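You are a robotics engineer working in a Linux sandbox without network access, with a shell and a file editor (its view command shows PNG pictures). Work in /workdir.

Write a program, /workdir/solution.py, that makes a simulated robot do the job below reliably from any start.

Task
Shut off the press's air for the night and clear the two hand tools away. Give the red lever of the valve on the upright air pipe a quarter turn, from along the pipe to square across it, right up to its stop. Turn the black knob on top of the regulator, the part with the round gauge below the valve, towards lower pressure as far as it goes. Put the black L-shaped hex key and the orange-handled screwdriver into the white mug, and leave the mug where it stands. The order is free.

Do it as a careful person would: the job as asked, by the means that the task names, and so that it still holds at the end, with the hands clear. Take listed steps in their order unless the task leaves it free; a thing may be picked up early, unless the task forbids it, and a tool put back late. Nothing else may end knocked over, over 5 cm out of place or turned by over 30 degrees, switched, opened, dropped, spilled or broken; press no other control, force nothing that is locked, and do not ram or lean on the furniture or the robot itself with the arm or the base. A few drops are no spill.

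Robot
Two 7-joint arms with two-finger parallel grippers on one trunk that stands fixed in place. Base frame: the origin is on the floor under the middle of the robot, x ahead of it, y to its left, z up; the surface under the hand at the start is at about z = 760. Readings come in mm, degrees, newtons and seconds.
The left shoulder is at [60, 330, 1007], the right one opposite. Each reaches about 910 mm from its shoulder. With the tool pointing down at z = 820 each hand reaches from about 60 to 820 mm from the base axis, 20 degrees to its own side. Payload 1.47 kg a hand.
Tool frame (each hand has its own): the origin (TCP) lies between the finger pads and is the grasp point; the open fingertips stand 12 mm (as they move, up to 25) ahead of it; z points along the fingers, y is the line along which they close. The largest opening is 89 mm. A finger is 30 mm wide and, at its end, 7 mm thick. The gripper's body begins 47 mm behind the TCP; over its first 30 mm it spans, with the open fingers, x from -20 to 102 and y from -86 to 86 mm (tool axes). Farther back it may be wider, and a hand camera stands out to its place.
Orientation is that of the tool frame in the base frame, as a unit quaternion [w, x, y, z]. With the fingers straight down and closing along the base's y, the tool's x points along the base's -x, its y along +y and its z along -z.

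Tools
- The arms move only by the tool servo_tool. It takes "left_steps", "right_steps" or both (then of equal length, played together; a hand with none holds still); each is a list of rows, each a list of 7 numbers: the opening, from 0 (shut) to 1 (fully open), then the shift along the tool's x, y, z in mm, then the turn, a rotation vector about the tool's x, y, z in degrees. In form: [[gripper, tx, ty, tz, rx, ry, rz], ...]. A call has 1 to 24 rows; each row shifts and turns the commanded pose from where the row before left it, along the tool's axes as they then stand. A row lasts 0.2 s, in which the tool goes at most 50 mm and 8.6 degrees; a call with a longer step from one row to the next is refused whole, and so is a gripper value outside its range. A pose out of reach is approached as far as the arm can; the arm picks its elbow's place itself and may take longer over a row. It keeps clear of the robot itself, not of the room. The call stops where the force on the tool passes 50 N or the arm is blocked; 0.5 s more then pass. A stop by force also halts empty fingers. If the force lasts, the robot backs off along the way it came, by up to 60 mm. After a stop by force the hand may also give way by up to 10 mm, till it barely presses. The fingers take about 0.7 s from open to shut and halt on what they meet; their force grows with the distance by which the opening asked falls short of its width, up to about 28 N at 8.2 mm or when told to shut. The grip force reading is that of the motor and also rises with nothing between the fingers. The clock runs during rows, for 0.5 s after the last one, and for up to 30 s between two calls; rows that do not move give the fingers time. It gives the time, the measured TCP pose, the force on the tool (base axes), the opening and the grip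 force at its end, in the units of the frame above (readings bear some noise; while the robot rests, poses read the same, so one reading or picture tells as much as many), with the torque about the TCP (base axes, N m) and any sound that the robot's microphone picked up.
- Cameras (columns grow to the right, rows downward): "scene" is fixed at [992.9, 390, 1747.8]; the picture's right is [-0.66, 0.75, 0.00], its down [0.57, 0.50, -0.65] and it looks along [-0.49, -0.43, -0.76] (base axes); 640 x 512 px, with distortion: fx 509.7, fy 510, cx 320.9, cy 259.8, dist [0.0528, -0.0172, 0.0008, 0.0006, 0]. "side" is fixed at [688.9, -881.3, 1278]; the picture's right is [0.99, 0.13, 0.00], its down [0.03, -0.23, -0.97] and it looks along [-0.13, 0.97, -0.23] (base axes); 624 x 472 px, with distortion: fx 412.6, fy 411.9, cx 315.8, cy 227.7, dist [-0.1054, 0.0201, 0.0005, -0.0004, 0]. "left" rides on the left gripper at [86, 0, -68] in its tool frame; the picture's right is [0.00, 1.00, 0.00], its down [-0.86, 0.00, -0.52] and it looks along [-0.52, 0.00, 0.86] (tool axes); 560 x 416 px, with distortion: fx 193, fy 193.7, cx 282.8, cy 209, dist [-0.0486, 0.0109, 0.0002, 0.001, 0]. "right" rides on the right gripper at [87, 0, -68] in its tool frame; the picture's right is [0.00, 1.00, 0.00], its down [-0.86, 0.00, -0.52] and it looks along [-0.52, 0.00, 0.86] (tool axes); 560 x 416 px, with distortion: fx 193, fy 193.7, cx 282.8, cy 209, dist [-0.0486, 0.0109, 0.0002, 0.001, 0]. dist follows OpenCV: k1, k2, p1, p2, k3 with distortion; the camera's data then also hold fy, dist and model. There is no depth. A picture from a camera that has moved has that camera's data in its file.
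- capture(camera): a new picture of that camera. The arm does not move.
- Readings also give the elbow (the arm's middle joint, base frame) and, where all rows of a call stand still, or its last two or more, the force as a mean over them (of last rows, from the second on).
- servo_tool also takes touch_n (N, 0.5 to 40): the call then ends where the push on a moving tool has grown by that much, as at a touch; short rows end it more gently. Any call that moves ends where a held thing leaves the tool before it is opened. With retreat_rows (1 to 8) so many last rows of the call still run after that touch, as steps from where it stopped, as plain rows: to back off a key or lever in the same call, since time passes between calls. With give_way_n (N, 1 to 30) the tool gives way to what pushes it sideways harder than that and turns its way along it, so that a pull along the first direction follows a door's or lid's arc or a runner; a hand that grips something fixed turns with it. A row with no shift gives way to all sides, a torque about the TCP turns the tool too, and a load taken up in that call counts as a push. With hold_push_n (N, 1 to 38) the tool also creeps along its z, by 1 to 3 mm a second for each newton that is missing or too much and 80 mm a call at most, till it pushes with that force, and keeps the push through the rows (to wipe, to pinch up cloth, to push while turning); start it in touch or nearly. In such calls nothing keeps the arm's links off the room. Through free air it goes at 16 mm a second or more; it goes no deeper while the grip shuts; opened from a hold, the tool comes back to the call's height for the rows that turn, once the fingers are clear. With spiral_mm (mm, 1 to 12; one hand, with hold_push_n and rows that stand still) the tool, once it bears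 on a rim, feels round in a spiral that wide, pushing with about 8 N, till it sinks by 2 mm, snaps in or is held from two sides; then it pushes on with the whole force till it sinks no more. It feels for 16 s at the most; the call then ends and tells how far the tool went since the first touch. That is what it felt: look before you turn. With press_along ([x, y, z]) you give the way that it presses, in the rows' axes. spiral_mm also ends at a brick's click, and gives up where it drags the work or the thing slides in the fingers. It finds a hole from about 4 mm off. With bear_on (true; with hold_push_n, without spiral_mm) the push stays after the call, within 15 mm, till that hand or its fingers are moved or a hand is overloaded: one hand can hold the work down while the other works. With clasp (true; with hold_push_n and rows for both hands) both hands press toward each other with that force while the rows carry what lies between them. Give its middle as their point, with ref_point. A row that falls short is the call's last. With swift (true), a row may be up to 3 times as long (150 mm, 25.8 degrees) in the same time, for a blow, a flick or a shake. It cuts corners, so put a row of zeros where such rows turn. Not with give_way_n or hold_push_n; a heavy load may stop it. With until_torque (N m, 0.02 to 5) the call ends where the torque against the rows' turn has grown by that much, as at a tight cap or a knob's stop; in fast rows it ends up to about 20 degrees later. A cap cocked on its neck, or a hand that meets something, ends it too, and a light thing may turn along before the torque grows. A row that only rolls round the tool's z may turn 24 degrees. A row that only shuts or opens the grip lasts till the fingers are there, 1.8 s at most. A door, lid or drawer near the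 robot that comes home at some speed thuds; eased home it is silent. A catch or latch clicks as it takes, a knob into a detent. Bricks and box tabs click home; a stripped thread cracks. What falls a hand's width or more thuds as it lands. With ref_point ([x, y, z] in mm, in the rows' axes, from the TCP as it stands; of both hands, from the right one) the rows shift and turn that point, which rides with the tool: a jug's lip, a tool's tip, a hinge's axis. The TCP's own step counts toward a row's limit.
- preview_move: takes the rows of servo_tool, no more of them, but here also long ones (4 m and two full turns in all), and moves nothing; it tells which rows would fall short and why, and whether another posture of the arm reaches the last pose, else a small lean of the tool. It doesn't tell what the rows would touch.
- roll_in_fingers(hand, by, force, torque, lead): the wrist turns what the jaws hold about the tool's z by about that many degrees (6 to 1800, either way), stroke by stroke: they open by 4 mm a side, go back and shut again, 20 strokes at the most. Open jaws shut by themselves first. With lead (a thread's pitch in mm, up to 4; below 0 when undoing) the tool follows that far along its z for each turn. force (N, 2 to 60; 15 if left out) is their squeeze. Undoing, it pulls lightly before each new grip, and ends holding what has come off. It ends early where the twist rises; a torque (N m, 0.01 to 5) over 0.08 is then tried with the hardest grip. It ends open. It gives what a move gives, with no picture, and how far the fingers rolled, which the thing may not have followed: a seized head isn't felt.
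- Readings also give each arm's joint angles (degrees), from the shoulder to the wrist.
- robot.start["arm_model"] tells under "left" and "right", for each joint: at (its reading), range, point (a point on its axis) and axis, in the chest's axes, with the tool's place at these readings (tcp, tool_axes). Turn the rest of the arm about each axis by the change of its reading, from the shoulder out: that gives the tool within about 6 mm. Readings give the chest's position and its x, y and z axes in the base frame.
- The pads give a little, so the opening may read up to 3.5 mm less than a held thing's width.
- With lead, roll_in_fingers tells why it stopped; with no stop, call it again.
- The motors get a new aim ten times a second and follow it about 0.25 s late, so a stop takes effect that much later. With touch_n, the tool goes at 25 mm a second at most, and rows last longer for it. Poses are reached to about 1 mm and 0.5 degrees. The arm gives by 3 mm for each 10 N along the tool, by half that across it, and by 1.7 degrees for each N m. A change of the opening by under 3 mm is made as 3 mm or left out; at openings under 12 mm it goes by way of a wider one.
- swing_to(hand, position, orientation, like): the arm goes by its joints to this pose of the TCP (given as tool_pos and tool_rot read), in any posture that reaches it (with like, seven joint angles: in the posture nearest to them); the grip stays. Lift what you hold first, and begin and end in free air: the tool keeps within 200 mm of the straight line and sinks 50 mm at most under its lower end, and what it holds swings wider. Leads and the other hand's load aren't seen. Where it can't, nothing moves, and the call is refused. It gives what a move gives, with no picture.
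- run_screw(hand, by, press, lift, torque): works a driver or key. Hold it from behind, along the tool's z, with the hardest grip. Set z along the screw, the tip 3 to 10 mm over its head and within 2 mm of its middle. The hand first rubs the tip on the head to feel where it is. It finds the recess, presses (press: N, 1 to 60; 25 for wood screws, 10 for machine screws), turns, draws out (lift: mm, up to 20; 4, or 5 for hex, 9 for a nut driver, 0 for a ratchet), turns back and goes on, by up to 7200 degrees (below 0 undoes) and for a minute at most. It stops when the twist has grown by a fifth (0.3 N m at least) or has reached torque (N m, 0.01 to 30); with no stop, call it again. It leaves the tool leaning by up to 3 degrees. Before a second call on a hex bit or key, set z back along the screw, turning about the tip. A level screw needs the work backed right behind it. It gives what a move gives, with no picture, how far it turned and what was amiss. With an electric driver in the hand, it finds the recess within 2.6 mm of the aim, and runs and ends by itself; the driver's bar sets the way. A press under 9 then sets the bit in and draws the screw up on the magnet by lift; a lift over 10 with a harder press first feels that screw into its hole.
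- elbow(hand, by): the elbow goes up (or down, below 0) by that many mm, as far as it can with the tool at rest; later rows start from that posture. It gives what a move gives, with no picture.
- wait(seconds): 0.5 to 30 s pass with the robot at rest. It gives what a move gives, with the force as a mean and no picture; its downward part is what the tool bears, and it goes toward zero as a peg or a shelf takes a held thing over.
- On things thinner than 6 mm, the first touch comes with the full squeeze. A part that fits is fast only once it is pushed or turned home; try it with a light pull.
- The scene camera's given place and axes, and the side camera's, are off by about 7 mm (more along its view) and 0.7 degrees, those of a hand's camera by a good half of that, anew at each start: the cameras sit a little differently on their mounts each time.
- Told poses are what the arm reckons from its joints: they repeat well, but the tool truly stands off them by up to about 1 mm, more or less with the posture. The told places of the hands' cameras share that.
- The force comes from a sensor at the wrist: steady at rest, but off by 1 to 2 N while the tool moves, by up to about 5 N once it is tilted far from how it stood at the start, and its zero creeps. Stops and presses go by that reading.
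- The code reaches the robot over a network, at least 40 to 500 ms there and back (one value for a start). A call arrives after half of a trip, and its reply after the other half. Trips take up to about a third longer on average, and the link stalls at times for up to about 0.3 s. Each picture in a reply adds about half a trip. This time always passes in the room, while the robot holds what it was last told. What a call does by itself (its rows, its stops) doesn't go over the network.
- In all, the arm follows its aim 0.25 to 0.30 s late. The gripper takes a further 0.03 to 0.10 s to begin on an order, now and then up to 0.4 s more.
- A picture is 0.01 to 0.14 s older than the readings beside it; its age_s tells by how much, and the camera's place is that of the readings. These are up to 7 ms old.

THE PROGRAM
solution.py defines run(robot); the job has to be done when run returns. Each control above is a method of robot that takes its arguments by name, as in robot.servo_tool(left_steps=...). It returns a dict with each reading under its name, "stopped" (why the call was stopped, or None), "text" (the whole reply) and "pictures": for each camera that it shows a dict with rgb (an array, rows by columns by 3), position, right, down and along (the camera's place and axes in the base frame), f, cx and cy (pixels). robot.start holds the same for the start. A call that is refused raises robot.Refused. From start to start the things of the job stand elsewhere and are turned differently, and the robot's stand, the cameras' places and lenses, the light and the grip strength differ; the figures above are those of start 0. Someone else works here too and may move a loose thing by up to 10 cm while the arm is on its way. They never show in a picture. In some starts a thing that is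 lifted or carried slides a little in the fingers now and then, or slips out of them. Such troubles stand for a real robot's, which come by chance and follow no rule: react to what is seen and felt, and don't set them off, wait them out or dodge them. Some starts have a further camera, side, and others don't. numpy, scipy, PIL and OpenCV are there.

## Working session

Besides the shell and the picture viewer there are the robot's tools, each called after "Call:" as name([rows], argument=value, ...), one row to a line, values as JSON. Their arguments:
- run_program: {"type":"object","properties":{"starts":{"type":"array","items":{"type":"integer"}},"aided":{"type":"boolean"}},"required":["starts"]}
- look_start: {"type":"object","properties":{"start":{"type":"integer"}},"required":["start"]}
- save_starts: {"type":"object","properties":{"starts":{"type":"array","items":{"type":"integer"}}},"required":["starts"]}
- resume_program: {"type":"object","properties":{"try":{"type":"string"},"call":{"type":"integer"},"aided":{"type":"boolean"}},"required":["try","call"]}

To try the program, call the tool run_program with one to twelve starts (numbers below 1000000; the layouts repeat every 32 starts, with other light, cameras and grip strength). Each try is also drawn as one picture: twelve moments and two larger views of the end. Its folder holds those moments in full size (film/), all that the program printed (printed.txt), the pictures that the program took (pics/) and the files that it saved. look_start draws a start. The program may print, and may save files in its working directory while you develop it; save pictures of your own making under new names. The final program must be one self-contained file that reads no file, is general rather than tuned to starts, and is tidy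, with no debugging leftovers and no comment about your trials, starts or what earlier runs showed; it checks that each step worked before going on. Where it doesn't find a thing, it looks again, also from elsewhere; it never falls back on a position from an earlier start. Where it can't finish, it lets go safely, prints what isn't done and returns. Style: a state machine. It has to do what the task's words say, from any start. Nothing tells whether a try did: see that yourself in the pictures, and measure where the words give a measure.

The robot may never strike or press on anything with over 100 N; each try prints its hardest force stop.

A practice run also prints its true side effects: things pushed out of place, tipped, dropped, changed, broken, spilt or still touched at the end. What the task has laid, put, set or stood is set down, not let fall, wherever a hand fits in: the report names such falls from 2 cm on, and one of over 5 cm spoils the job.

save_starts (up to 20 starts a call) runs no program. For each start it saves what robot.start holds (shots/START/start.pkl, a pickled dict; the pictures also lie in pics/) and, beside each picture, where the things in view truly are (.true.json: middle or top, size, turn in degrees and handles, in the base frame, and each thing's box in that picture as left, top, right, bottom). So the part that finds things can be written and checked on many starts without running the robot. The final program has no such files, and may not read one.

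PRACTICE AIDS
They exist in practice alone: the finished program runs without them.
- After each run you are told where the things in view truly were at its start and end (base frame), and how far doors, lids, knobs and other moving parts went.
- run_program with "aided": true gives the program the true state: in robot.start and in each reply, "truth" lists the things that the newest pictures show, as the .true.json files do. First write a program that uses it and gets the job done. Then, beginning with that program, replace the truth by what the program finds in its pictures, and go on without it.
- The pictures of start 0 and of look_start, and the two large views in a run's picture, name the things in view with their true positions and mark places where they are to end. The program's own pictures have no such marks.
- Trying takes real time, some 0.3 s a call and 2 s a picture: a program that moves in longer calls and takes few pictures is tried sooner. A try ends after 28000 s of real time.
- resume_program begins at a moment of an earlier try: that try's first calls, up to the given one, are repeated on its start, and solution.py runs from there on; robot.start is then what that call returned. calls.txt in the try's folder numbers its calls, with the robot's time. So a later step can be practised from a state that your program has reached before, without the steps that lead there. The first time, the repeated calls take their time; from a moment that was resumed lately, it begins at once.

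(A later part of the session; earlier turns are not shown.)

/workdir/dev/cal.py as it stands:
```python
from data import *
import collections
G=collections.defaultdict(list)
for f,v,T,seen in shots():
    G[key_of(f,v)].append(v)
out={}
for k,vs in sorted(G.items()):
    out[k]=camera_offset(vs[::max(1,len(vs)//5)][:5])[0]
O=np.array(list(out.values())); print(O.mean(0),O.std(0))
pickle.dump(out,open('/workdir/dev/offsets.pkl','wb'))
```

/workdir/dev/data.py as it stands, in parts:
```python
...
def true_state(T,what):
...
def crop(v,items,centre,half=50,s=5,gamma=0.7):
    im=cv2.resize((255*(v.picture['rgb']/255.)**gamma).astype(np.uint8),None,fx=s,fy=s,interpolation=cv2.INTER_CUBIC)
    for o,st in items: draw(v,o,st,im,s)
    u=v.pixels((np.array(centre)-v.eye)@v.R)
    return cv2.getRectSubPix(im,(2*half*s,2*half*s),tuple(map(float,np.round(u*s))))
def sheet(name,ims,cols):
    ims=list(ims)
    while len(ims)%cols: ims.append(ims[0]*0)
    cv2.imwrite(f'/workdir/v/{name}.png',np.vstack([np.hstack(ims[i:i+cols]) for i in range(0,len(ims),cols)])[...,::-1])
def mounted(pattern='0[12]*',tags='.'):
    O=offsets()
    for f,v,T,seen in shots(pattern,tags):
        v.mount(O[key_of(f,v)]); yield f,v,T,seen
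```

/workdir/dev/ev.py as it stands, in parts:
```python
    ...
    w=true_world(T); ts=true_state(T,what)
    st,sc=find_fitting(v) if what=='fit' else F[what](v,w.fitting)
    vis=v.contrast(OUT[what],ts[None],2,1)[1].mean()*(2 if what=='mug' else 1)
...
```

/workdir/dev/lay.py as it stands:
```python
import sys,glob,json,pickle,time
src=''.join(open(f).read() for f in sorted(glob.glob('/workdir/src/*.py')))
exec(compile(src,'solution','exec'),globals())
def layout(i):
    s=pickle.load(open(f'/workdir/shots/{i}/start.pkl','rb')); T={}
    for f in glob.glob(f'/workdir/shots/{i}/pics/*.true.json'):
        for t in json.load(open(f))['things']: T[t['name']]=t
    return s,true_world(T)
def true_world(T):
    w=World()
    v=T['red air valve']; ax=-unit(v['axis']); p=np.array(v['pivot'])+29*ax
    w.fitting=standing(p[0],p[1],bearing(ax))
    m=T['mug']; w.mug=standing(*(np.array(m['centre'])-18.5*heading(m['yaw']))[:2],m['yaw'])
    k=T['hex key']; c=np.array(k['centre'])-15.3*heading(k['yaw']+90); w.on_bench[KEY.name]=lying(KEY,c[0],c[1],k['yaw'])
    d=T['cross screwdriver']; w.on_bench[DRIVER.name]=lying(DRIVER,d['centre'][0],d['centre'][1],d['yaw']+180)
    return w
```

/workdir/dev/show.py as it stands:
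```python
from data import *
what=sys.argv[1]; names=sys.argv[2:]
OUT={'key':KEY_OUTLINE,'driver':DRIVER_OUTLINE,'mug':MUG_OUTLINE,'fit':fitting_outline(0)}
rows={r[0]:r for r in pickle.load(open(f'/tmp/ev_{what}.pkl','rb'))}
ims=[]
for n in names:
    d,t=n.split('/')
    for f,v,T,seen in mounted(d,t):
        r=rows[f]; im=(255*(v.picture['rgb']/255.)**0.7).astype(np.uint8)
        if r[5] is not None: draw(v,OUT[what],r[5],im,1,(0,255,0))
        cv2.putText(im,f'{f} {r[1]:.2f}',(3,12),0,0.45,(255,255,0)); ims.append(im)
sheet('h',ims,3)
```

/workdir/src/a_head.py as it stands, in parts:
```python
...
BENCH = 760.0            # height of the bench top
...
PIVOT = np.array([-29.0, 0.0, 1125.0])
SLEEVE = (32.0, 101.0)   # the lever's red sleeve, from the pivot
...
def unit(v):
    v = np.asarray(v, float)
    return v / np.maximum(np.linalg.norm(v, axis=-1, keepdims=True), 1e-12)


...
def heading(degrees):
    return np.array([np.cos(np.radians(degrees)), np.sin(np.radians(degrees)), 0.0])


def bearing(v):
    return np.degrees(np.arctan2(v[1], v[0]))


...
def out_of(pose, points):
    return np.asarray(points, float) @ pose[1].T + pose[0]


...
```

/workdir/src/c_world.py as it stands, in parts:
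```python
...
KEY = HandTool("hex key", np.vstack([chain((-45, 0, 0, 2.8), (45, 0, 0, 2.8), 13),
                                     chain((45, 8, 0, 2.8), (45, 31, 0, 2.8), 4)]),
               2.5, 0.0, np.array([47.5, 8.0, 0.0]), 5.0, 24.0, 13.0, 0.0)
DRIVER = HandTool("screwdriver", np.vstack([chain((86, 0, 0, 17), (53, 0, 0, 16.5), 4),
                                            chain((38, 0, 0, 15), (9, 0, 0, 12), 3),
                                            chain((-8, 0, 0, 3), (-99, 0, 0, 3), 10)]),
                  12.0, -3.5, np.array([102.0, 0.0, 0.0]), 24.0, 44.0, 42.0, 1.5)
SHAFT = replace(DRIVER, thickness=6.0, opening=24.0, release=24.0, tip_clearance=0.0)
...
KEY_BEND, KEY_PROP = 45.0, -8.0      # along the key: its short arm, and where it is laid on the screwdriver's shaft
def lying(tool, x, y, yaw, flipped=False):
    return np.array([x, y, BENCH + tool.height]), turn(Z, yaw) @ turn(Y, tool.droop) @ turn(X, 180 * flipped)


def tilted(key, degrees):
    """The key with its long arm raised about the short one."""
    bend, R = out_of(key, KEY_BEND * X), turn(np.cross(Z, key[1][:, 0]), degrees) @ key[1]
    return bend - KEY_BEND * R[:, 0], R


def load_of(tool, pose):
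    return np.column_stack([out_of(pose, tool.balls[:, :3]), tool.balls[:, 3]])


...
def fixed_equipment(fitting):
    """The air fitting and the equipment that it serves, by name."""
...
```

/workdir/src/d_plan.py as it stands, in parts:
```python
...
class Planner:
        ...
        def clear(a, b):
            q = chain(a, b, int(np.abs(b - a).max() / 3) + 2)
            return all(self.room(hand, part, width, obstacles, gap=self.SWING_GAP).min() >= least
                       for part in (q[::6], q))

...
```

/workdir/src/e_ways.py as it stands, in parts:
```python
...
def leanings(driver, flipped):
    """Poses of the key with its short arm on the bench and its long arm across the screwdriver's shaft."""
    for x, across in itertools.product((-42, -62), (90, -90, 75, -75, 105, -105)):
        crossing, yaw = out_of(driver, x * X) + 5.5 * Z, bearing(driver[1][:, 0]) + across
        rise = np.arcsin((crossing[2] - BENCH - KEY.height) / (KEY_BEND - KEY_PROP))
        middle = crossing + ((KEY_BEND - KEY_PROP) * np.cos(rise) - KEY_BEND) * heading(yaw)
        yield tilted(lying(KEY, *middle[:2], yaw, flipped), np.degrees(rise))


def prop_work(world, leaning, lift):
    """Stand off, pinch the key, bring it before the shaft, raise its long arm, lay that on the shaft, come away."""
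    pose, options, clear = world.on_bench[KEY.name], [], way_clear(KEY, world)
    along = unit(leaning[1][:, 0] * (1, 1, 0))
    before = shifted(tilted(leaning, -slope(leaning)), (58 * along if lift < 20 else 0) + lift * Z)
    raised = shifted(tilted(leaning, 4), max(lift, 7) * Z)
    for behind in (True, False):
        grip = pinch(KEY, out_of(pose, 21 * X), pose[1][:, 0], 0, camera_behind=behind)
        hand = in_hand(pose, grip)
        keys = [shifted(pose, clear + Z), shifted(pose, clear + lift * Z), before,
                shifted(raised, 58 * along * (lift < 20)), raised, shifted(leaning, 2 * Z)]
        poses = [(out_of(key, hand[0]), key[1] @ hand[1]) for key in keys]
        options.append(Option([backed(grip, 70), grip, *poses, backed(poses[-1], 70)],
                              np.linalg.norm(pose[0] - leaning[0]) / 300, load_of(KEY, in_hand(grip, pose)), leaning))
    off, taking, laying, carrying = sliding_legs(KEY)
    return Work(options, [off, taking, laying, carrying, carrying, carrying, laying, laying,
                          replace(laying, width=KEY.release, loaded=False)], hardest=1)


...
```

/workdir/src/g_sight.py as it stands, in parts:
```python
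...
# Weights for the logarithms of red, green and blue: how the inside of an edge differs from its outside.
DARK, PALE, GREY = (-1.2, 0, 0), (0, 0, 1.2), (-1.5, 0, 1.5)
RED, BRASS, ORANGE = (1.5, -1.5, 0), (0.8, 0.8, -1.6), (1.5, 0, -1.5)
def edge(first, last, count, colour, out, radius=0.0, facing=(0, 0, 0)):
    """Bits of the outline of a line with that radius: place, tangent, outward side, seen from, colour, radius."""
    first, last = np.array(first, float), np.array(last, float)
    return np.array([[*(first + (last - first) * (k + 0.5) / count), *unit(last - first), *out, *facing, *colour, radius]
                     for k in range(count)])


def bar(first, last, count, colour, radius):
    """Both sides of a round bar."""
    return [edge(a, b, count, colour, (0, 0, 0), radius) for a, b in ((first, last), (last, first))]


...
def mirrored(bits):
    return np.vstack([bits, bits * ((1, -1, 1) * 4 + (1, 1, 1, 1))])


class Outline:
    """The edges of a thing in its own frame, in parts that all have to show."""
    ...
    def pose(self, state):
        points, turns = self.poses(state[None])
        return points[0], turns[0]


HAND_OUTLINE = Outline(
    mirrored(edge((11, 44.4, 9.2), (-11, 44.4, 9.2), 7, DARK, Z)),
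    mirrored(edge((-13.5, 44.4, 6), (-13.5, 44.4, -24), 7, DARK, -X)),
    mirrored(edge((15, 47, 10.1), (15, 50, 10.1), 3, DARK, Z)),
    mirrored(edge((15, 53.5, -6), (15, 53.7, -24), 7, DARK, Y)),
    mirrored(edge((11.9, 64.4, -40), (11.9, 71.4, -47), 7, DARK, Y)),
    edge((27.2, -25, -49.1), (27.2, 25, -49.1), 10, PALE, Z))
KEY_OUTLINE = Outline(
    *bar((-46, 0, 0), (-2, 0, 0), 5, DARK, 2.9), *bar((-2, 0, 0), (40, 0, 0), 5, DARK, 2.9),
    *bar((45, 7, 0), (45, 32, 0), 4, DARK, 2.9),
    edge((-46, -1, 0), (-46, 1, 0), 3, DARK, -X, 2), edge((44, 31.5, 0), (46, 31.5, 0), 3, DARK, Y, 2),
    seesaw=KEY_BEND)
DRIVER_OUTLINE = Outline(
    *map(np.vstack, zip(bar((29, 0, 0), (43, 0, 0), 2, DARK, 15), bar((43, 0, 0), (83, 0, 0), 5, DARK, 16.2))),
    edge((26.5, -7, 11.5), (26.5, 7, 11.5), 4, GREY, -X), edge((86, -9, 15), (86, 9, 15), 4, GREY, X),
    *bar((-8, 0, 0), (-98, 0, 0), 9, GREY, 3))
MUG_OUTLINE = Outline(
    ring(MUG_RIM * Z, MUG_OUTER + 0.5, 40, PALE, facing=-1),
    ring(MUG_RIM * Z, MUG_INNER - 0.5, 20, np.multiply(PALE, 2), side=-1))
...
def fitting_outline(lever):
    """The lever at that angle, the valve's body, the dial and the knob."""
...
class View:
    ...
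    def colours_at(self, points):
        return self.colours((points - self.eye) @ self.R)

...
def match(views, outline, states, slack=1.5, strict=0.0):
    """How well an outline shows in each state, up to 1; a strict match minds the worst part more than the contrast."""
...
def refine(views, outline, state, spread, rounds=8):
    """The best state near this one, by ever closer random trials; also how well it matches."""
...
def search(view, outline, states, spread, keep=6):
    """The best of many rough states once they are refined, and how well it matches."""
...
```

```bash
cd /workdir && export OMP_NUM_THREADS=1 && python3 - <<'E'
s=open('/workdir/src/g_sight.py').read()
a=s.index('HAND_OUTLINE = '); b=s.index('KEY_OUTLINE = ')
s=s[:a]+'''HAND_OUTLINE = Outline(
    mirrored(edge((11, 44.4, 9.2), (-11, 44.4, 9.2), 7, DARK, Z)),
    mirrored(edge((-14, 44.4, 6), (-14, 44.4, -24), 7, DARK, -X)),
    mirrored(edge((14.5, 47, 10.1), (14.5, 50, 10.1), 3, DARK, Z)),
    mirrored(edge((14.5, 53.5, -6), (14.5, 53.7, -24), 7, DARK, Y)),
    mirrored(edge((11.4, 64.4, -40), (11.4, 71.4, -47), 7, DARK, Y)),
    edge((26.7, -25, -49.1), (26.7, 25, -49.1), 10, PALE, Z))
'''+s[b:]
open('/workdir/src/g_sight.py','w').write(s)
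E
cat > src/h_find.py <<'E'


# ---------------------------------------------------------------- finding things

def states_at(points, *turns, back=0.0):
    """States for every point with every yaw, pitch and roll; the points lie that far along the thing's x."""
    angles = np.tile(list(itertools.product(*turns)), (len(points), 1))
    points = np.repeat(points, np.prod([len(values) for values in turns]), axis=0)
    yaws = np.radians(angles[:, 0])
    return np.hstack([points - back * np.column_stack([np.cos(yaws), np.sin(yaws), 0 * yaws]), angles])


def bench_grid(view, fitting, step, near):
    """A table of points on the bench top, and which of them are free and in plain view, near a point if given."""
    x, y = np.mgrid[-680:120:step, -620:190:step]
    points = out_of(fitting, np.stack([x, y, np.full(x.shape, BENCH)], -1))
    rays = unit(view.eye - points)
    free = (x > -630) & (y < 143) & ((x < -85) | (y > -300)) & (rays[..., 2] > 0.5)
    for name, distance in fixed_equipment(fitting):
        if name == "rods":
            free &= distance(points + 40 * rays) > -8
    if near is not None:
        free &= np.linalg.norm((points - near)[..., :2], axis=-1) < NEARBY
    return points, free


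def dark_spots(view, fitting, near, height, width, count):
    """The points at that height over the bench where a dark bar of that width is likeliest to lie."""
    step = min(width / 3, 5)
    points, free = bench_grid(view, fitting, step, near)
    points = points + height * Z
    colours, shown = view.colours_at(points)
    tone = ndimage.gaussian_filter(colours @ (2, 0, -1), 0.2 * width / step)
    depth = (ndimage.grey_closing(tone, int(1.3 * width / step) * 2 + 1) - tone) * (free & shown)
    depth *= (depth >= ndimage.maximum_filter(depth, (3, 1))) | (depth >= ndimage.maximum_filter(depth, (1, 3)))
    order = np.argsort(-depth, axis=None)[:count]
    return points.reshape(-1, 3)[order[depth.ravel()[order] > 0.2]]


def find_key(view, fitting, near=None):
    spots = dark_spots(view, fitting, near, KEY.height, 6, 1200)
    states = states_at(spots, range(0, 360, 8), (0,) if near is None else (0, 11), (0, 180), back=20)
    return search(view, KEY_OUTLINE, states, (3, 3, 0, 4, 0 if near is None else 4, 0))


def find_driver(view, fitting, near=None):
    spots = dark_spots(view, fitting, near, DRIVER.height, 30, 1200)
    states = states_at(spots, range(0, 360, 4), [DRIVER.droop], [0], back=56)
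    return search(view, DRIVER_OUTLINE, states, (4, 4, 0, 3, 0, 0))


def find_mug(view, fitting, near=None):
    points, free = bench_grid(view, fitting, 4, near)
    return search(view, MUG_OUTLINE, states_at(points[free] - BENCH * Z, [0], [0], [0]), (3, 3, 0, 0, 0, 0))


def find_fitting(view):
    """Try every distance and yaw towards each red patch of the picture."""
    yaws, pitches = np.radians(np.mgrid[-90:110:0.25, -35:50:0.25])
    rays = np.stack([np.cos(yaws), np.sin(yaws), -np.tan(pitches)], -1)
    colours, shown = view.colours_at(view.eye + 500 * rays)
    redness = (colours[..., 0] - colours[..., 1:].max(-1) - np.abs(colours[..., 1] - colours[..., 2])) * shown
    patches, count = ndimage.label(redness > 0.45)
    places = []
    for patch in range(1, count + 1):
        ray = rays[patches == patch]
        along = np.arange(120, 1100, 8.0)[:, None] * ray.mean(0) + view.eye
        if len(ray) > 12:
            places += list(along[np.abs(along[:, 2] - PIVOT[2] - np.mean(SLEEVE)) < 30] * (1, 1, 0))
    states = states_at(np.reshape(places, (-1, 3)), range(-70, 91, 5), [0], [0], back=PIVOT[0])
    return search(view, fitting_outline(0), states, (5, 5, 0, 4, 0, 0))
E
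sed -i 's/^def states_at/NEARBY = 150.0           # how far from its last place a thing is looked for first\n\n\ndef states_at/' src/h_find.py
cd dev && python3 cal.py && python3 - <<'E'
s=open('ev.py').read()
s=s.replace("F[what](v,w.fitting)","F[what](v,w.fitting,None if re.search('survey|mug',f) else ts[:3]+(20,-15,0))")
open('ev.py','w').write(s)
E
(python3 ev.py key '0[12][09]*' 'survey|prop|fetch|pick|mug' > /tmp/k.txt 2>&1) & python3 ev.py driver '0[12][09]*' 'survey|prop|fetch|pick|mug' ; wait; cat /tmp/k.txt
```

```text
[ 0.52 -0.43 -1.96] [3.19 2.62 4.91]
209 pictures 0.27579582707163247 s each
good 165 score pct [0.25 0.27 0.34 0.77 0.89]
err mean [-0.52 -0.68  0.    0.    0.    0.  ] std [1.21 1.58 0.   0.87 0.   0.  ] max [4.7  4.7  0.   3.68 0.   0.  ]
lowest good
  019_start2/06_prop0 0.25 vis 0.62 [-1.89 -1.81  0.   -1.78  0.    0.  ] 294
  020_start27/05_prop1 0.26 vis 0.7 [-1.29 -4.7   0.    0.73  0.    0.  ] 216
  020_start26/10_pickhex 0.26 vis 0.65 [-4.12  0.39  0.    0.26  0.    0.  ] 221
  020_start25/07_prop1 0.26 vis 0.72 [-3.02 -3.41  0.   -0.07  0.    0.  ] 222
  019_start27/05_prop1 0.27 vis 0.72 [-2.19 -4.4   0.    0.13  0.    0.  ] 214
  020_start2/06_prop0 0.28 vis 0.62 [-0.37 -2.15  0.   -1.29  0.    0.  ] 295
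worst good
  020_start27/05_prop1 0.26 vis 0.7 [-1.29 -4.7   0.    0.73  0.    0.  ] 216
  019_start27/15_pickscr 0.77 vis 1.0 [-4.7  -0.12  0.    3.68  0.    0.  ] 193
  019_start2/16_mughex 0.74 vis 0.88 [ 1.17 -4.6   0.   -0.55  0.    0.  ] 486
  019_start27/05_prop1 0.27 vis 0.72 [-2.19 -4.4   0.    0.13  0.    0.  ] 214
  020_start26/10_pickhex 0.26 vis 0.65 [-4.12  0.39  0.    0.26  0.    0.  ] 221
  020_start25/12_mughex 0.94 vis 1.0 [-0.89 -4.09  0.   -1.9   0.    0.  ] 453
highest bad
  019_start27/03_survey 0.4 vis 0.0 False True [ 382.3  -193.27    0.   -139.28    0.      0.  ] 517
  020_start18/20_mugscr 0.38 vis 1.0 True True [ 403.82 -461.33    0.    115.3     0.      0.  ] 386
  019_start10/17_mugscr 0.37 vis 1.0 True True [-8.92 -9.68  0.   -1.62  0.    0.  ] 341
  020_start2/23_mugscr 0.37 vis 1.0 True True [-4.43 -6.87  0.   -6.41  0.    0.  ] 386
  019_start25/32_mugscr 0.34 vis 1.0 True True [ 374.9  -436.01    0.    129.1     0.      0.  ] 389
  019_start21/23_mugscr 0.33 vis 1.0 True True [-4.72  8.65  0.   -0.91  0.    0.  ] 379
  019_start26/17_mugscr 0.33 vis 1.0 True True [ 281.87 -417.75    0.   -151.72    0.      0.  ] 349
  020_start10/15_mugscr 0.32 vis 1.0 True True [ -7.59 -10.85   0.    -1.02   0.     0.  ] 381
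  020_start25/17_mugscr 0.32 vis 1.0 True True [ 359.18 -446.53    0.   -169.2     0.      0.  ] 389
  020_start21/17_mugscr 0.3 vis 1.0 True True [ 262.53 -329.19    0.    -41.36    0.      0.  ] 380
visible but missed
209 pictures 0.5378819424569892 s each
good 147 score pct [0.39 0.47 0.71 0.86 0.94]
err mean [-0.22 -0.35  0.    0.06  1.17  0.  ] std [1.14 1.22 0.   0.66 4.34 0.  ] max [ 3.28  3.83  0.    4.38 13.9   0.  ]
lowest good
  020_start2/05_fetchhex1 0.39 vis 0.85 [ 0.18  0.64  0.   -0.26 -0.24  0.  ] 216
  019_start2/05_fetchhex1 0.4 vis 0.85 [ 0.08  0.45  0.   -0.33  1.    0.  ] 217
  020_start25/08_pickhex 0.46 vis 1.0 [ -0.38  -1.18   0.     0.45 -10.77   0.  ] 196
  020_start18/07_prop1 0.47 vis 1.0 [-0.5   0.45  0.   -0.03  0.69  0.  ] 200
  019_start18/09_prop1 0.53 vis 1.0 [-0.06  0.74  0.   -0.29  0.65  0.  ] 199
  020_start10/05_prop1 0.56 vis 1.0 [0.46 1.33 0.   0.28 0.25 0.  ] 188
worst good
  020_start28/07_fetchscr1 0.92 vis 1.0 [ 1.01  1.11  0.   -4.38 11.88  0.  ] 198
  019_start21/01_survey 0.96 vis 1.0 [ 2.09 -3.83  0.   -0.69  0.    0.  ] 518
  020_start21/01_survey 0.96 vis 1.0 [ 2.45 -3.55  0.   -0.73  0.    0.  ] 519
  019_start25/32_mugscr 0.83 vis 1.0 [-2.23 -3.33  0.   -0.18  0.    0.  ] 489
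  020_start18/01_survey 0.83 vis 1.0 [ 3.28 -0.97  0.    0.71  0.    0.  ] 505
  019_start18/01_survey 0.84 vis 1.0 [ 3.17 -0.73  0.    0.64  0.    0.  ] 504
highest bad
  020_start25/02_survey 0.63 vis 0.82 False True [ 123.25 -355.61    0.    163.83    0.   -180.  ] 400
  019_start27/02_survey 0.61 vis 0.74 False True [ 299.98 -333.76    0.    -69.07    0.   -180.  ] 436
  020_start26/02_survey 0.6 vis 1.0 False True [  92.75 -255.43    0.   -126.41    0.      0.  ] 379
  019_start24/02_survey 0.59 vis 0.91 False True [ 112.39 -485.37    0.    -91.69    0.      0.  ] 458
  020_start27/02_survey 0.57 vis 0.74 False True [ 302.34 -388.07    0.    113.96    0.      0.  ] 436
  019_start25/02_survey 0.55 vis 0.79 False True [ 125.64 -409.27    0.    -13.      0.      0.  ] 400
  020_start2/23_mugscr 0.54 vis 1.0 True True [ 287.94 -463.97    0.    -77.16  -71.33    0.  ] 352
  020_start28/14_mughex 0.53 vis 1.0 True True [ 218.76 -338.22    0.   -117.1   -71.33 -180.  ] 314
  019_start21/18_mughex 0.53 vis 1.0 True True [ 256.5  -457.52    0.   -165.1   -71.33    0.  ] 305
  020_start26/19_mugscr 0.52 vis 1.0 True True [ 273.21 -507.54    0.    127.2   -78.22 -180.  ] 355
visible but missed
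  019_start10/07_prop1 0.41 vis 1.0 True [ -57.3    90.31    0.    -88.35    1.38 -180.  ] 187
  019_start24/02_survey 0.59 vis 0.91 True [ 112.39 -485.37    0.    -91.69    0.      0.  ] 458
  020_start26/02_survey 0.6 vis 1.0 True [  92.75 -255.43    0.   -126.41    0.      0.  ] 379
  020_start28/09_prop1 0.45 vis 1.0 True [ 14.59  30.48   0.   -68.15  -6.7    0.  ] 206
```

```bash
cd /workdir/dev && export OMP_NUM_THREADS=1 && cat > t.py <<'E'
from data import *
rows=pickle.load(open('/tmp/ev_key.pkl','rb'))
for r in rows:
    if re.search('prop1|pickhex',r[0]) and not r[3]: print(r[0],round(r[1],2),'true',r[6][4].round(1),'got',r[5][4].round(1),r[4][:4])
R={r[0]:r for r in rows}
ims=[]
for n in '019_start10/07 020_start28/09 020_start25/08 020_start28/07 020_start18/07 020_start10/05'.split():
    for f,v,T,seen in mounted(*n.split('/')):
        st=true_state(T,'key'); im=crop(v,[(KEY_OUTLINE,st)],st[:3],67,4); print(f,R[f][1],match([v],KEY_OUTLINE,st[None],2.5,.5),refine([v],KEY_OUTLINE,st,(2,2,0,2,3,0))); ims.append(im)
sheet('h',ims,3)
E
python3 t.py
```

```text
019_start10/05_prop1 0.82 true 0.0 got 0.1 [-0.4   1.06  0.   -0.21]
019_start10/07_prop1 0.41 true 9.7 got 11.1 [-57.3   90.31   0.   -88.35]
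019_start10/08_pickhex 0.9 true 9.7 got 12.0 [0.52 2.01 0.   0.1 ]
019_start18/07_prop1 0.92 true 0.0 got 0.2 [ 0.09 -0.08  0.   -0.14]
019_start18/09_prop1 0.53 true 10.3 got 11.0 [-0.06  0.74  0.   -0.29]
019_start18/10_pickhex 0.74 true 10.3 got 1.2 [-0.27  0.57  0.   -0.09]
019_start2/07_prop1 0.88 true 0.0 got 5.2 [ 0.01 -1.97  0.   -0.65]
019_start2/09_prop1 0.72 true 0.0 got 4.9 [ 0.74 -2.5   0.    0.68]
019_start2/11_prop1 0.75 true 9.7 got 0.1 [-0.04 -1.34  0.   -0.24]
019_start2/12_pickhex 0.82 true 9.7 got 10.3 [-0.14 -1.62  0.   -0.09]
019_start21/07_prop1 0.93 true 0.0 got 13.9 [-0.99  0.58  0.   -0.05]
019_start21/09_prop1 0.71 true 9.7 got 7.1 [-0.5  -0.95  0.    0.05]
019_start21/10_pickhex 0.88 true 9.7 got 9.3 [-1.56 -0.07  0.   -0.19]
019_start21/14_pickhex 0.77 true 11.5 got 11.9 [-0.69  0.22  0.    0.02]
019_start24/05_prop1 0.88 true 11.5 got 12.8 [-0.41  1.07  0.    0.13]
019_start24/06_pickhex 0.83 true 11.5 got 0.1 [ 2.19  2.23  0.   -2.55]
019_start25/07_prop1 0.91 true 0.0 got 0.2 [-1.42  0.01  0.    0.02]
019_start25/09_prop1 0.77 true 0.0 got -1.6 [-2.36 -0.12  0.    0.25]
019_start25/11_prop1 0.85 true 0.0 got 12.3 [-0.62 -0.12  0.    0.51]
019_start25/13_prop1 0.82 true 0.0 got 6.5 [ 0.88 -0.31  0.   -0.06]
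019_start25/15_prop1 0.66 true 0.0 got 10.9 [-0.99 -0.28  0.    0.43]
019_start25/17_prop1 0.72 true 0.0 got 10.4 [-0.8   0.17  0.    0.81]
019_start25/19_prop1 0.87 true 0.0 got 5.8 [-0.61 -0.63  0.    0.79]
019_start25/21_prop1 0.74 true 0.0 got 0.0 [-0.46 -0.5   0.    0.12]
019_start25/23_prop1 0.75 true 0.0 got 0.2 [-0.54 -0.91  0.    0.54]
019_start25/25_prop1 0.71 true 0.0 got 13.8 [-0.63 -0.15  0.    0.23]
019_start25/27_prop1 0.73 true 0.0 got 12.8 [-1.31  0.05  0.    0.95]
019_start26/07_prop1 0.75 true 11.5 got 13.0 [ 0.48  1.67  0.   -0.26]
019_start26/08_pickhex 0.81 true 11.5 got 9.0 [ 0.64  1.2   0.   -0.23]
019_start27/05_prop1 0.81 true 9.7 got 10.6 [-1.19 -0.48  0.   -0.15]
019_start27/06_pickhex 0.7 true 9.7 got 13.6 [-1.88 -0.06  0.   -0.13]
020_start10/05_prop1 0.56 true 12.2 got 12.4 [0.46 1.33 0.   0.28]
020_start10/06_pickhex 0.94 true 12.2 got 10.5 [0.04 1.61 0.   0.39]
020_start18/07_prop1 0.47 true 10.3 got 11.0 [-0.5   0.45  0.   -0.03]
020_start18/08_pickhex 0.68 true 10.3 got 0.2 [-0.85  0.64  0.    0.22]
020_start2/07_prop1 0.92 true 0.0 got 10.6 [-0.31 -1.79  0.   -0.95]
020_start2/09_prop1 0.86 true 0.0 got 6.6 [ 0.47 -1.99  0.   -0.47]
020_start2/11_prop1 0.92 true 0.0 got 12.3 [-0.17 -0.73  0.   -0.48]
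020_start2/13_prop1 0.7 true 9.7 got 0.1 [ 0.38 -2.7   0.    0.05]
020_start2/14_pickhex 0.79 true 9.7 got 1.8 [ 2.05 -2.33  0.    1.75]
020_start21/07_prop1 0.59 true 11.5 got 9.3 [0.5  0.3  0.   0.46]
020_start21/08_pickhex 0.79 true 11.5 got 11.2 [-1.2   0.1   0.    0.22]
020_start25/07_prop1 0.8 true 9.7 got 9.9 [-1.34 -0.05  0.    0.37]
020_start25/08_pickhex 0.46 true 9.7 got -1.1 [-0.38 -1.18  0.    0.45]
020_start26/07_prop1 0.86 true 0.0 got 1.7 [-0.19  0.34  0.    0.18]
020_start26/09_prop1 0.71 true 9.7 got 14.9 [-0.44 -0.24  0.    0.14]
020_start26/10_pickhex 0.83 true 9.7 got 9.6 [-0.62 -0.61  0.    0.38]
020_start27/05_prop1 0.85 true 9.7 got 10.5 [-1.05 -0.46  0.    0.19]
020_start27/06_pickhex 0.71 true 9.7 got 1.7 [-2.26 -1.87  0.   -1.01]
020_start28/09_prop1 0.45 true 10.3 got 3.6 [ 14.59  30.48   0.   -68.15]
020_start28/10_pickhex 0.73 true 10.3 got 0.2 [-2.01 -0.86  0.   -0.69]
019_start10/07_prop1 0.4075404 [0.23] (array([512.97, 141.33, 762.5 ,  36.81,  10.55,   0.  ]), np.float32(0.4044307))
020_start28/09_prop1 0.4519049 [0.46] (array([562.05, 184.58, 762.5 , -25.54,  11.76,   0.  ]), np.float32(0.3916225))
020_start25/08_pickhex 0.45882618 [0.55] (array([ 593.46, -187.29,  762.5 ,  128.72,   14.05,    0.  ]), np.float32(0.5080779))
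020_start28/07_fetchscr1 0.92413044 [0.93] (array([583.79, 230.13, 762.5 , -21.03,   0.15,   0.  ]), np.float32(0.9207636))
020_start18/07_prop1 0.47243622 [0.47] (array([ 480.1 , -109.76,  762.5 ,  -47.98,   10.96,    0.  ]), np.float32(0.47161078))
020_start10/05_prop1 0.55590665 [0.46] (array([500.5 , 157.92, 762.5 ,  52.24,  12.45,   0.  ]), np.float32(0.5572813))
```

View /workdir/v/h.png

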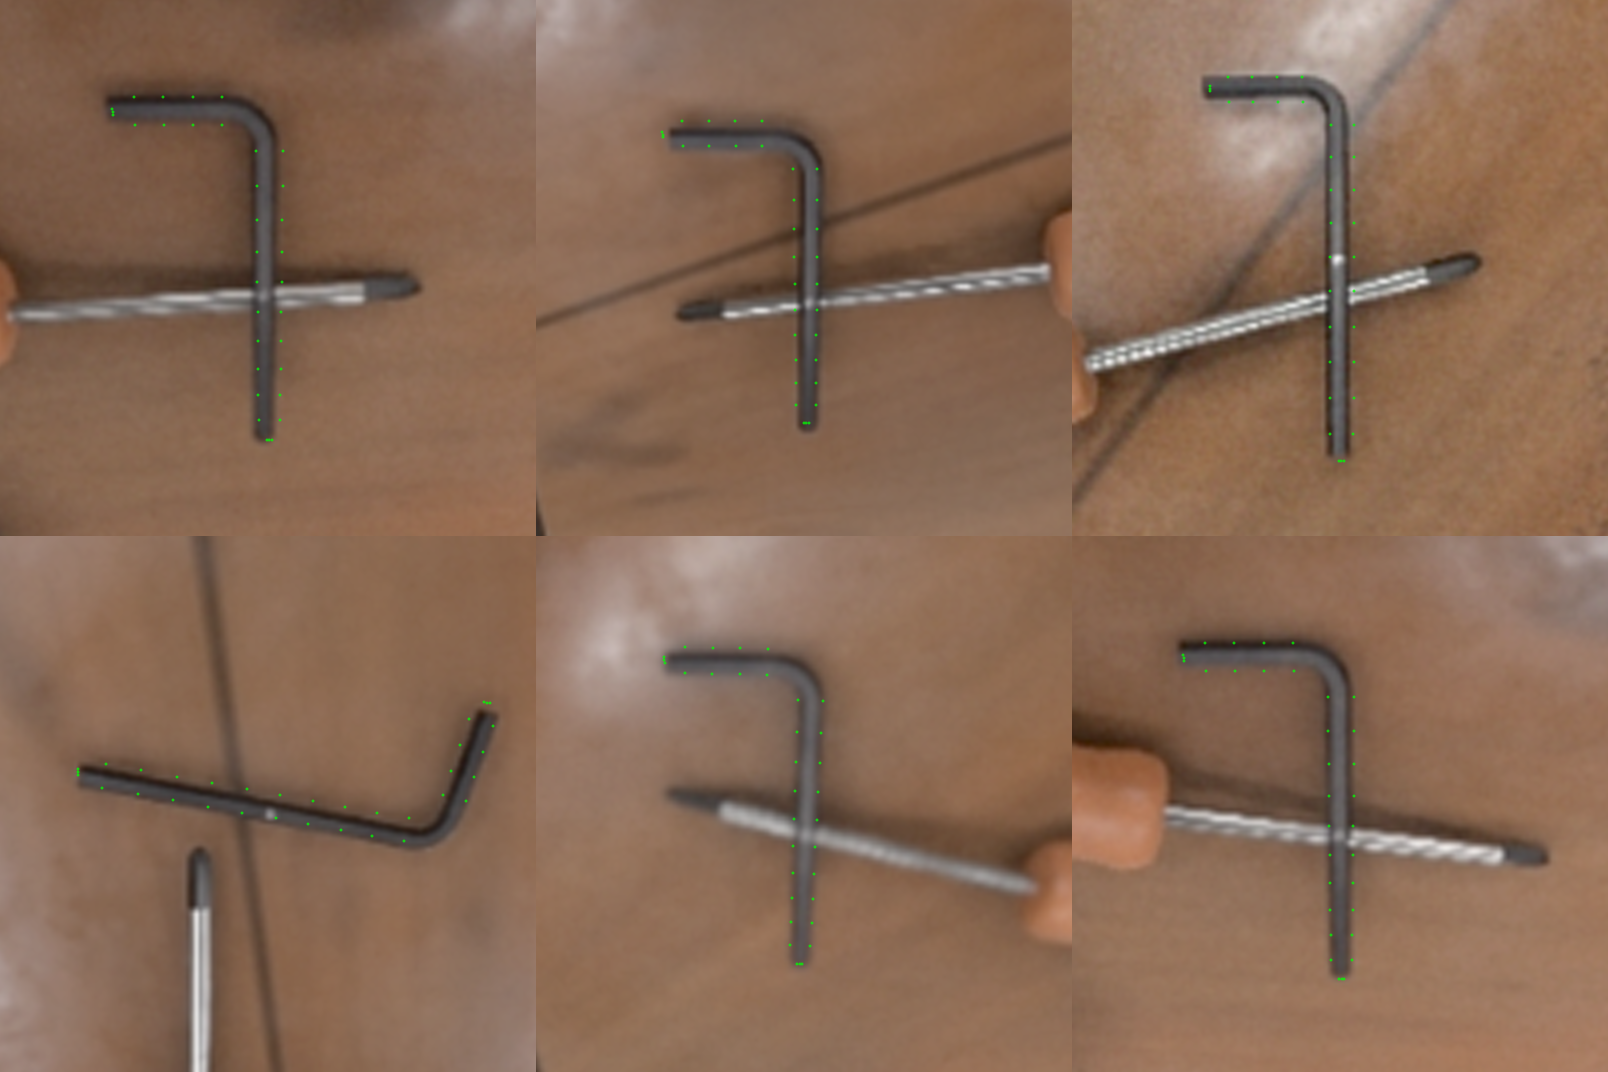

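```bash
cd /workdir && export OMP_NUM_THREADS=1 && python3 - <<'E'
s=open('/workdir/src/g_sight.py').read()
s=s.replace("DARK, PALE, GREY = (-1.2, 0, 0), (0, 0, 1.2), (-1.5, 0, 1.5)","DARK, PALE, GREY, BLACK = (-1.2, 0, 0), (0, 0, 1.2), (-1.5, 0, 1.5), (-1.7, 0, 1.1)")
a=s.index('KEY_OUTLINE = '); b=s.index('DRIVER_OUTLINE = ')
s=s[:a]+'''KEY_OUTLINE = Outline(
    *bar((-46, 0, 0), (-2, 0, 0), 5, BLACK, 2.9), *bar((-2, 0, 0), (40, 0, 0), 5, BLACK, 2.9),
    *bar((45, 7, 0), (45, 32, 0), 4, BLACK, 2.9), np.vstack(bar((-44, 0, 0), (44, 0, 0), 4, GREY, 2.9)),
    edge((-46, -1, 0), (-46, 1, 0), 2, BLACK, -X, 2), edge((44, 31.5, 0), (46, 31.5, 0), 2, BLACK, Y, 2),
    seesaw=KEY_BEND)
'''+s[b:]
s=s.replace("edge((26.5, -7, 11.5), (26.5, 7, 11.5)","edge((26.5, -7, 12.2), (26.5, 7, 12.2)")
open('/workdir/src/g_sight.py','w').write(s)
s=open('/workdir/src/c_world.py').read()
s=s.replace("12.0, -3.5, np.array([102.0, 0.0, 0.0]), 24.0, 44.0, 42.0, 1.5)","11.0, -4.2, np.array([102.0, 0.0, 0.0]), 25.0, 44.0, 42.0, 1.5)")
s=s.replace('''def load_of(tool, pose):''','''def crossing(key, driver):
    """How far along the key and along the screwdriver their axes cross, seen from above."""
    lines = np.column_stack([key[1][:2, 0], -driver[1][:2, 0]])
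    return np.linalg.lstsq(lines, (driver[0] - key[0])[:2], rcond=None)[0]


def propped_slope(driver, along_key, along_driver):
    """The slope of a key whose long arm lies on the screwdriver's shaft."""
    rise = out_of(driver, along_driver * X)[2] + 5.5 - BENCH - KEY.height
    return np.degrees(np.arcsin(rise / (KEY_BEND - along_key)))


def load_of(tool, pose):''')
open('/workdir/src/c_world.py','w').write(s)
s=open('/workdir/src/e_ways.py').read()
a=s.index("        crossing, yaw = out_of(driver"); b=s.index("def prop_work")
s=s[:a]+'''        yaw, rise = bearing(driver[1][:, 0]) + across, propped_slope(driver, KEY_PROP, x)
        middle = out_of(driver, x * X) + ((KEY_BEND - KEY_PROP) * np.cos(np.radians(rise)) - KEY_BEND) * heading(yaw)
        yield tilted(lying(KEY, *middle[:2], yaw, flipped), rise)


'''+s[b:]
open('/workdir/src/e_ways.py','w').write(s)
s=open('/workdir/src/h_find.py').read()
s=s.replace("(3, 3, 0, 4, 0 if near is None else 4, 0))","(3, 3, 0, 4, 0, 0))")
s=s.replace('''def find_driver(''','''def key_slope(view, key, driver):
    """The key's slope; it is propped if it crosses the screwdriver's bright shaft and hides it there."""
    along_key, along_driver = crossing(key, driver)
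    if not (-46 < along_key < 10 and -100 < along_driver < -4 and abs(key[1][:, 0] @ driver[1][:, 0]) < 0.9):
        return 0.0
    x, y = np.mgrid[-9:9.1:0.5, -10:10.1:0.5]
    patch = out_of(key, along_key * X) + x[..., None] * key[1][:, 0] + y[..., None] * driver[1][:, 0]
    blue = np.exp(view.colours_at(patch)[0][..., 2])
    on_key, beside = (blue[:, lanes].mean(1) for lanes in (np.abs(y[0]) <= 1.5, np.abs(y[0]) >= 6))
    row = beside.argmax()
    RATIO.append((on_key[row] - on_key.min()) / (beside[row] - on_key.min()))
    hidden = on_key[row] - on_key.min() < 0.6 * (beside[row] - on_key.min())
    return propped_slope(driver, along_key, along_driver) if hidden else 0.0


def find_driver(''')
open('/workdir/src/h_find.py','w').write(s)
E
cd dev; (python3 ev.py key '0[12][09]*' 'survey|prop|fetch|pick|mug' > /tmp/k.txt 2>&1) & python3 ev.py mug '0[12][0389]*' 'survey|mug' ; wait; cat /tmp/k.txt
cat > t.py <<'E'
from data import *
RATIO=[]
R={r[0]:r for r in pickle.load(open('/tmp/ev_key.pkl','rb'))}
for f,v,T,seen in mounted('0[12][09]*','prop|pickhex'):
    r=R[f]
    if r[3]: continue
    w=true_world(T); RATIO.clear()
    sl=key_slope(v,KEY_OUTLINE.pose(r[5]),w.on_bench[DRIVER.name])
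    if RATIO or r[6][4]>3: print(f,'true',r[6][4].round(1),'got',round(sl,1),np.array(RATIO),round(r[1],2),r[4][:4])
E
python3 t.py
```

```text
171 pictures 0.4872281830213223 s each
good 96 score pct [0.36 0.42 0.52 0.83 0.92]
err mean [-0.35 -0.61  0.    0.    0.    0.  ] std [1.02 1.19 0.   0.   0.   0.  ] max [3.96 3.52 0.   0.   0.   0.  ]
lowest good
  020_start27/03_survey 0.36 vis 0.57 [-1.65  0.13  0.    0.    0.    0.  ] 371
  013_start27/03_survey 0.41 vis 0.57 [-1.48  0.1   0.    0.    0.    0.  ] 371
  019_start27/03_survey 0.42 vis 0.6 [-0.85 -0.26  0.    0.    0.    0.  ] 371
  018_start25/01_survey 0.48 vis 1.13 [-0.9  -0.46  0.    0.    0.    0.  ] 319
  019_start25/01_survey 0.48 vis 1.13 [-0.9  -0.46  0.    0.    0.    0.  ] 319
  019_start18/01_survey 0.48 vis 0.87 [ 0.12 -0.01  0.    0.    0.    0.  ] 337
worst good
  018_start3/03_survey 0.59 vis 0.83 [-3.96  1.28  0.    0.    0.    0.  ] 339
  020_start2/23_mugscr 0.83 vis 2.0 [-0.88 -3.52  0.    0.    0.    0.  ] 307
  018_start25/14_mughex 0.91 vis 2.0 [-0.11 -2.91  0.    0.    0.    0.  ] 270
  018_start2/17_mugscr 0.81 vis 2.0 [-0.08 -2.9   0.    0.    0.    0.  ] 267
  013_start11/01_survey 0.55 vis 1.43 [-2.79  1.05  0.    0.    0.    0.  ] 316
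  019_start2/28_mugscr 0.85 vis 2.0 [-0.61 -2.77  0.    0.    0.    0.  ] 308
highest bad
  020_start21/02_survey 0.55 vis 0.5 False True [ 306.72 -220.45    0.      0.      0.      0.  ] 382
  019_start21/02_survey 0.55 vis 0.5 False True [ 306.99 -219.9     0.      0.      0.      0.  ] 382
  018_start21/02_survey 0.54 vis 0.5 False True [ 306.82 -219.6     0.      0.      0.      0.  ] 383
  019_start26/02_survey 0.52 vis 0.0 False True [ 307.92 -279.59    0.      0.      0.      0.  ] 407
  019_start27/02_survey 0.51 vis 0.0 False True [ 286.53 -461.72    0.      0.      0.      0.  ] 483
  020_start27/02_survey 0.51 vis 0.0 False True [ 286.03 -461.32    0.      0.      0.      0.  ] 482
  018_start3/02_survey 0.51 vis 0.0 False True [ 227.41 -310.67    0.      0.      0.      0.  ] 375
  013_start27/02_survey 0.51 vis 0.0 False True [ 286.79 -462.44    0.      0.      0.      0.  ] 484
  018_start20/02_survey 0.5 vis 0.9 False True [ 250.25 -195.5     0.      0.      0.      0.  ] 346
  013_start28/02_survey 0.5 vis 0.3 False True [ 263.55 -170.37    0.      0.      0.      0.  ] 357
visible but missed
209 pictures 0.5441363724795255 s each
good 149 score pct [0.34 0.56 0.69 0.88 0.96]
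err mean [-0.1  -0.4   0.   -0.12  0.2   0.  ] std [1.38 1.28 0.   0.82 4.6  0.  ] max [ 5.    4.24  0.    4.12 12.15  0.  ]
lowest good
  019_start21/14_pickhex 0.34 vis 1.0 [  1.43   0.68   0.     2.48 -11.54   0.  ] 211
  019_start2/05_fetchhex1 0.43 vis 0.9 [-0.15  0.53  0.   -0.78  0.    0.  ] 217
  020_start2/05_fetchhex1 0.43 vis 0.9 [-0.08  1.12  0.   -0.7   0.    0.  ] 216
  020_start26/02_survey 0.57 vis 1.0 [-1.61  0.73  0.    0.33  0.    0.  ] 379
  019_start26/02_survey 0.58 vis 1.0 [-1.49  0.62  0.    0.18  0.    0.  ] 379
  020_start18/02_survey 0.63 vis 1.0 [ 1.48 -1.59  0.    0.15  0.    0.  ] 392
worst good
  020_start18/01_survey 0.81 vis 1.0 [ 5.   -1.81  0.    0.37  0.    0.  ] 505
  019_start18/01_survey 0.78 vis 1.0 [ 4.86 -1.36  0.    0.33  0.    0.  ] 504
  019_start21/01_survey 0.75 vis 1.0 [ 3.04 -4.24  0.   -1.26  0.    0.  ] 518
  020_start21/01_survey 0.7 vis 1.0 [ 3.24 -4.13  0.   -0.85  0.    0.  ] 519
  020_start28/07_fetchscr1 0.95 vis 1.0 [ 0.96  0.75  0.   -4.12 11.    0.  ] 198
  019_start25/28_pickscr 0.78 vis 1.0 [-3.04  3.27  0.    3.81 11.    0.  ] 180
highest bad
  020_start27/02_survey 0.47 vis 0.8 False True [ 302.44 -388.07    0.    113.71    0.      0.  ] 436
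  019_start2/10_prop0 0.47 vis 1.0 False True [  1.06  -5.48   0.   179.33   0.     0.  ] 173
  019_start27/02_survey 0.44 vis 0.8 False True [ 300.88 -335.37    0.    -71.3     0.   -180.  ] 436
  019_start24/10_mughex 0.44 vis 1.0 True True [ 306.5  -447.12    0.     -3.81  -71.33 -180.  ] 309
  019_start25/02_survey 0.39 vis 0.85 False True [ 124.39 -356.56    0.    159.93    0.   -180.  ] 400
  020_start25/02_survey 0.38 vis 0.88 False True [ 123.79 -356.97    0.    161.79    0.   -180.  ] 400
  019_start24/02_survey 0.37 vis 0.95 False True [192.02 -20.14   0.   129.2    0.     0.  ] 458
  020_start28/14_mughex 0.37 vis 1.0 True True [ 218.89 -337.86    0.   -117.51  -71.33 -180.  ] 314
  019_start27/19_mugscr 0.36 vis 1.0 True True [ 278.97 -512.47    0.     44.68  -73.31    0.  ] 354
  020_start21/12_mughex 0.35 vis 1.0 True True [ 255.71 -387.81    0.    -84.96  -75.56 -180.  ] 305
visible but missed
  019_start2/10_prop0 0.47 vis 1.0 True [  1.06  -5.48   0.   179.33   0.     0.  ] 173
  019_start24/02_survey 0.37 vis 0.95 True [192.02 -20.14   0.   129.2    0.     0.  ] 458Traceback (most recent call last):
  File "/workdir/dev/t.py", line 8, in <module>
    sl=key_slope(v,KEY_OUTLINE.pose(r[5]),w.on_bench[DRIVER.name])
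  File "solution", line 1179, in key_slope
NameError: name 'RATIO' is not defined
```

```bash
cd /workdir/dev && export OMP_NUM_THREADS=1 && sed -i 's/^RATIO=\[\]/import lay; RATIO=lay.RATIO=[]/' t.py && python3 t.py; python3 show.py key 019_start2/10 019_start24/02 019_start21/14 019_start2/05 020_start27/02 020_start26/02; cp ../v/h.png ../v/h1.png; python3 show.py mug 020_start21/02 019_start26/02 018_start20/02 018_start25/01 019_start18/01 013_start28/02; python3 -c "
import cv2,numpy as np
cv2.imwrite('/workdir/v/h.png',np.vstack([cv2.imread('/workdir/v/h1.png'),cv2.imread('/workdir/v/h.png')]))"
```

```text
019_start10/07_prop1 true 9.7 got 10.4 [0.43] 0.9 [-0.11  1.45  0.   -0.34]
019_start10/08_pickhex true 9.7 got 10.2 [0.13] 0.91 [ 0.54  1.81  0.   -0.41]
019_start18/09_prop1 true 10.3 got 0.0 [0.64] 0.82 [-0.1   0.61  0.   -0.23]
019_start18/10_pickhex true 10.3 got 10.5 [0.12] 0.92 [ 0.77 -0.17  0.   -0.44]
019_start2/11_prop1 true 9.7 got 10.7 [0.05] 0.93 [-0.05 -1.69  0.   -0.09]
019_start2/12_pickhex true 9.7 got 10.6 [0.07] 0.85 [-0.12 -1.12  0.   -0.24]
019_start21/09_prop1 true 9.7 got 10.0 [0.05] 0.89 [-0.28 -1.26  0.   -0.16]
019_start21/10_pickhex true 9.7 got 9.7 [0.05] 0.86 [-1.36  0.2   0.    0.16]
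019_start21/14_pickhex true 11.5 got 11.6 [0.17] 0.34 [1.43 0.68 0.   2.48]
019_start24/05_prop1 true 11.5 got 12.8 [0.41] 0.96 [ 0.43  2.05  0.   -0.49]
019_start24/06_pickhex true 11.5 got 12.9 [0.09] 0.95 [ 2.33  1.76  0.   -2.95]
019_start25/11_prop1 true 0.0 got 9.8 [0.58] 0.86 [-0.19 -0.18  0.   -0.01]
019_start25/12_prop0 true 0.0 got 10.1 [0.22] 0.91 [ 0.79 -0.51  0.   -0.72]
019_start25/13_prop1 true 0.0 got 0.0 [1.19] 0.93 [ 1.55 -0.7   0.   -0.62]
019_start25/14_prop0 true 0.0 got 0.0 [1.43] 0.92 [ 1.36 -1.13  0.   -0.78]
019_start25/15_prop1 true 0.0 got 0.0 [1.17] 0.92 [-0.76 -0.77  0.   -0.07]
019_start25/16_prop0 true 0.0 got 0.0 [1.02] 0.85 [-0.88 -0.7   0.    0.32]
019_start25/17_prop1 true 0.0 got 0.0 [1.13] 0.95 [-0.55 -0.04  0.    0.36]
019_start25/18_prop0 true 0.0 got 0.0 [1.11] 0.92 [ 0.83 -0.3   0.   -0.53]
019_start25/19_prop1 true 0.0 got 0.0 [0.9] 0.94 [-0.56 -0.55  0.    0.88]
019_start25/20_prop0 true 0.0 got 0.0 [0.94] 0.86 [-0.47 -1.09  0.    0.88]
019_start25/21_prop1 true 0.0 got 0.0 [0.97] 0.9 [-0.76 -0.4   0.    0.06]
019_start25/22_prop0 true 0.0 got 0.0 [1.07] 0.9 [-0.89 -0.88  0.    0.08]
019_start25/23_prop1 true 0.0 got 0.0 [0.98] 0.85 [-1.09 -0.62  0.    0.38]
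019_start25/24_prop0 true 0.0 got 0.0 [0.93] 0.86 [-1.11 -1.03  0.    0.49]
019_start25/25_prop1 true 0.0 got 0.0 [0.95] 0.88 [-0.06 -0.53  0.    0.05]
019_start25/26_prop0 true 0.0 got 0.0 [0.96] 0.86 [ 0.32 -0.48  0.    0.26]
019_start25/27_prop1 true 0.0 got 0.0 [0.98] 0.84 [-1.56  0.21  0.    0.91]
019_start26/07_prop1 true 11.5 got 12.7 [0.36] 0.94 [ 0.85  2.65  0.   -0.21]
019_start26/08_pickhex true 11.5 got 12.6 [0.13] 0.91 [ 2.82  1.7   0.   -2.35]
019_start27/05_prop1 true 9.7 got 10.4 [0.02] 0.77 [-1.04 -0.48  0.    0.01]
019_start27/06_pickhex true 9.7 got 10.6 [0.09] 0.77 [-0.87 -1.09  0.   -0.5 ]
020_start10/05_prop1 true 12.2 got 12.1 [0.4] 0.88 [-0.16  0.49  0.    0.42]
020_start10/06_pickhex true 12.2 got 12.6 [0.1] 0.91 [-2.26  1.6   0.   -2.1 ]
020_start18/07_prop1 true 10.3 got 10.7 [0.56] 0.81 [-0.64  0.33  0.   -0.21]
020_start18/08_pickhex true 10.3 got 10.6 [0.12] 0.93 [-0.3  -0.22  0.   -0.26]
020_start2/13_prop1 true 9.7 got 10.6 [0.09] 0.91 [ 0.3  -2.42  0.    0.02]
020_start2/14_pickhex true 9.7 got 10.5 [0.14] 0.85 [ 0.53 -1.86  0.   -0.22]
020_start21/07_prop1 true 11.5 got 11.9 [0.04] 0.93 [ 1.19 -0.45  0.    0.09]
020_start21/08_pickhex true 11.5 got 11.0 [0.05] 0.83 [-2.28  0.8   0.    0.33]
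020_start25/07_prop1 true 9.7 got 10.2 [0.06] 0.81 [-1.23 -0.17  0.    0.35]
020_start25/08_pickhex true 9.7 got 10.4 [0.15] 0.83 [-0.58 -1.    0.    0.41]
020_start26/09_prop1 true 9.7 got 10.2 [0.02] 0.94 [ 0.11 -0.12  0.   -0.05]
020_start26/10_pickhex true 9.7 got 10.0 [0.08] 0.79 [-1.05 -0.52  0.   -0.16]
020_start27/05_prop1 true 9.7 got 10.5 [0.01] 0.78 [-0.81 -0.55  0.   -0.03]
020_start27/06_pickhex true 9.7 got 10.7 [0.05] 0.9 [-2.6  -2.55  0.   -1.94]
020_start28/09_prop1 true 10.3 got 0.0 [0.61] 0.91 [-2.   -0.4   0.   -0.65]
020_start28/10_pickhex true 10.3 got 11.1 [0.08] 0.96 [-2.04 -1.18  0.   -1.01]
```

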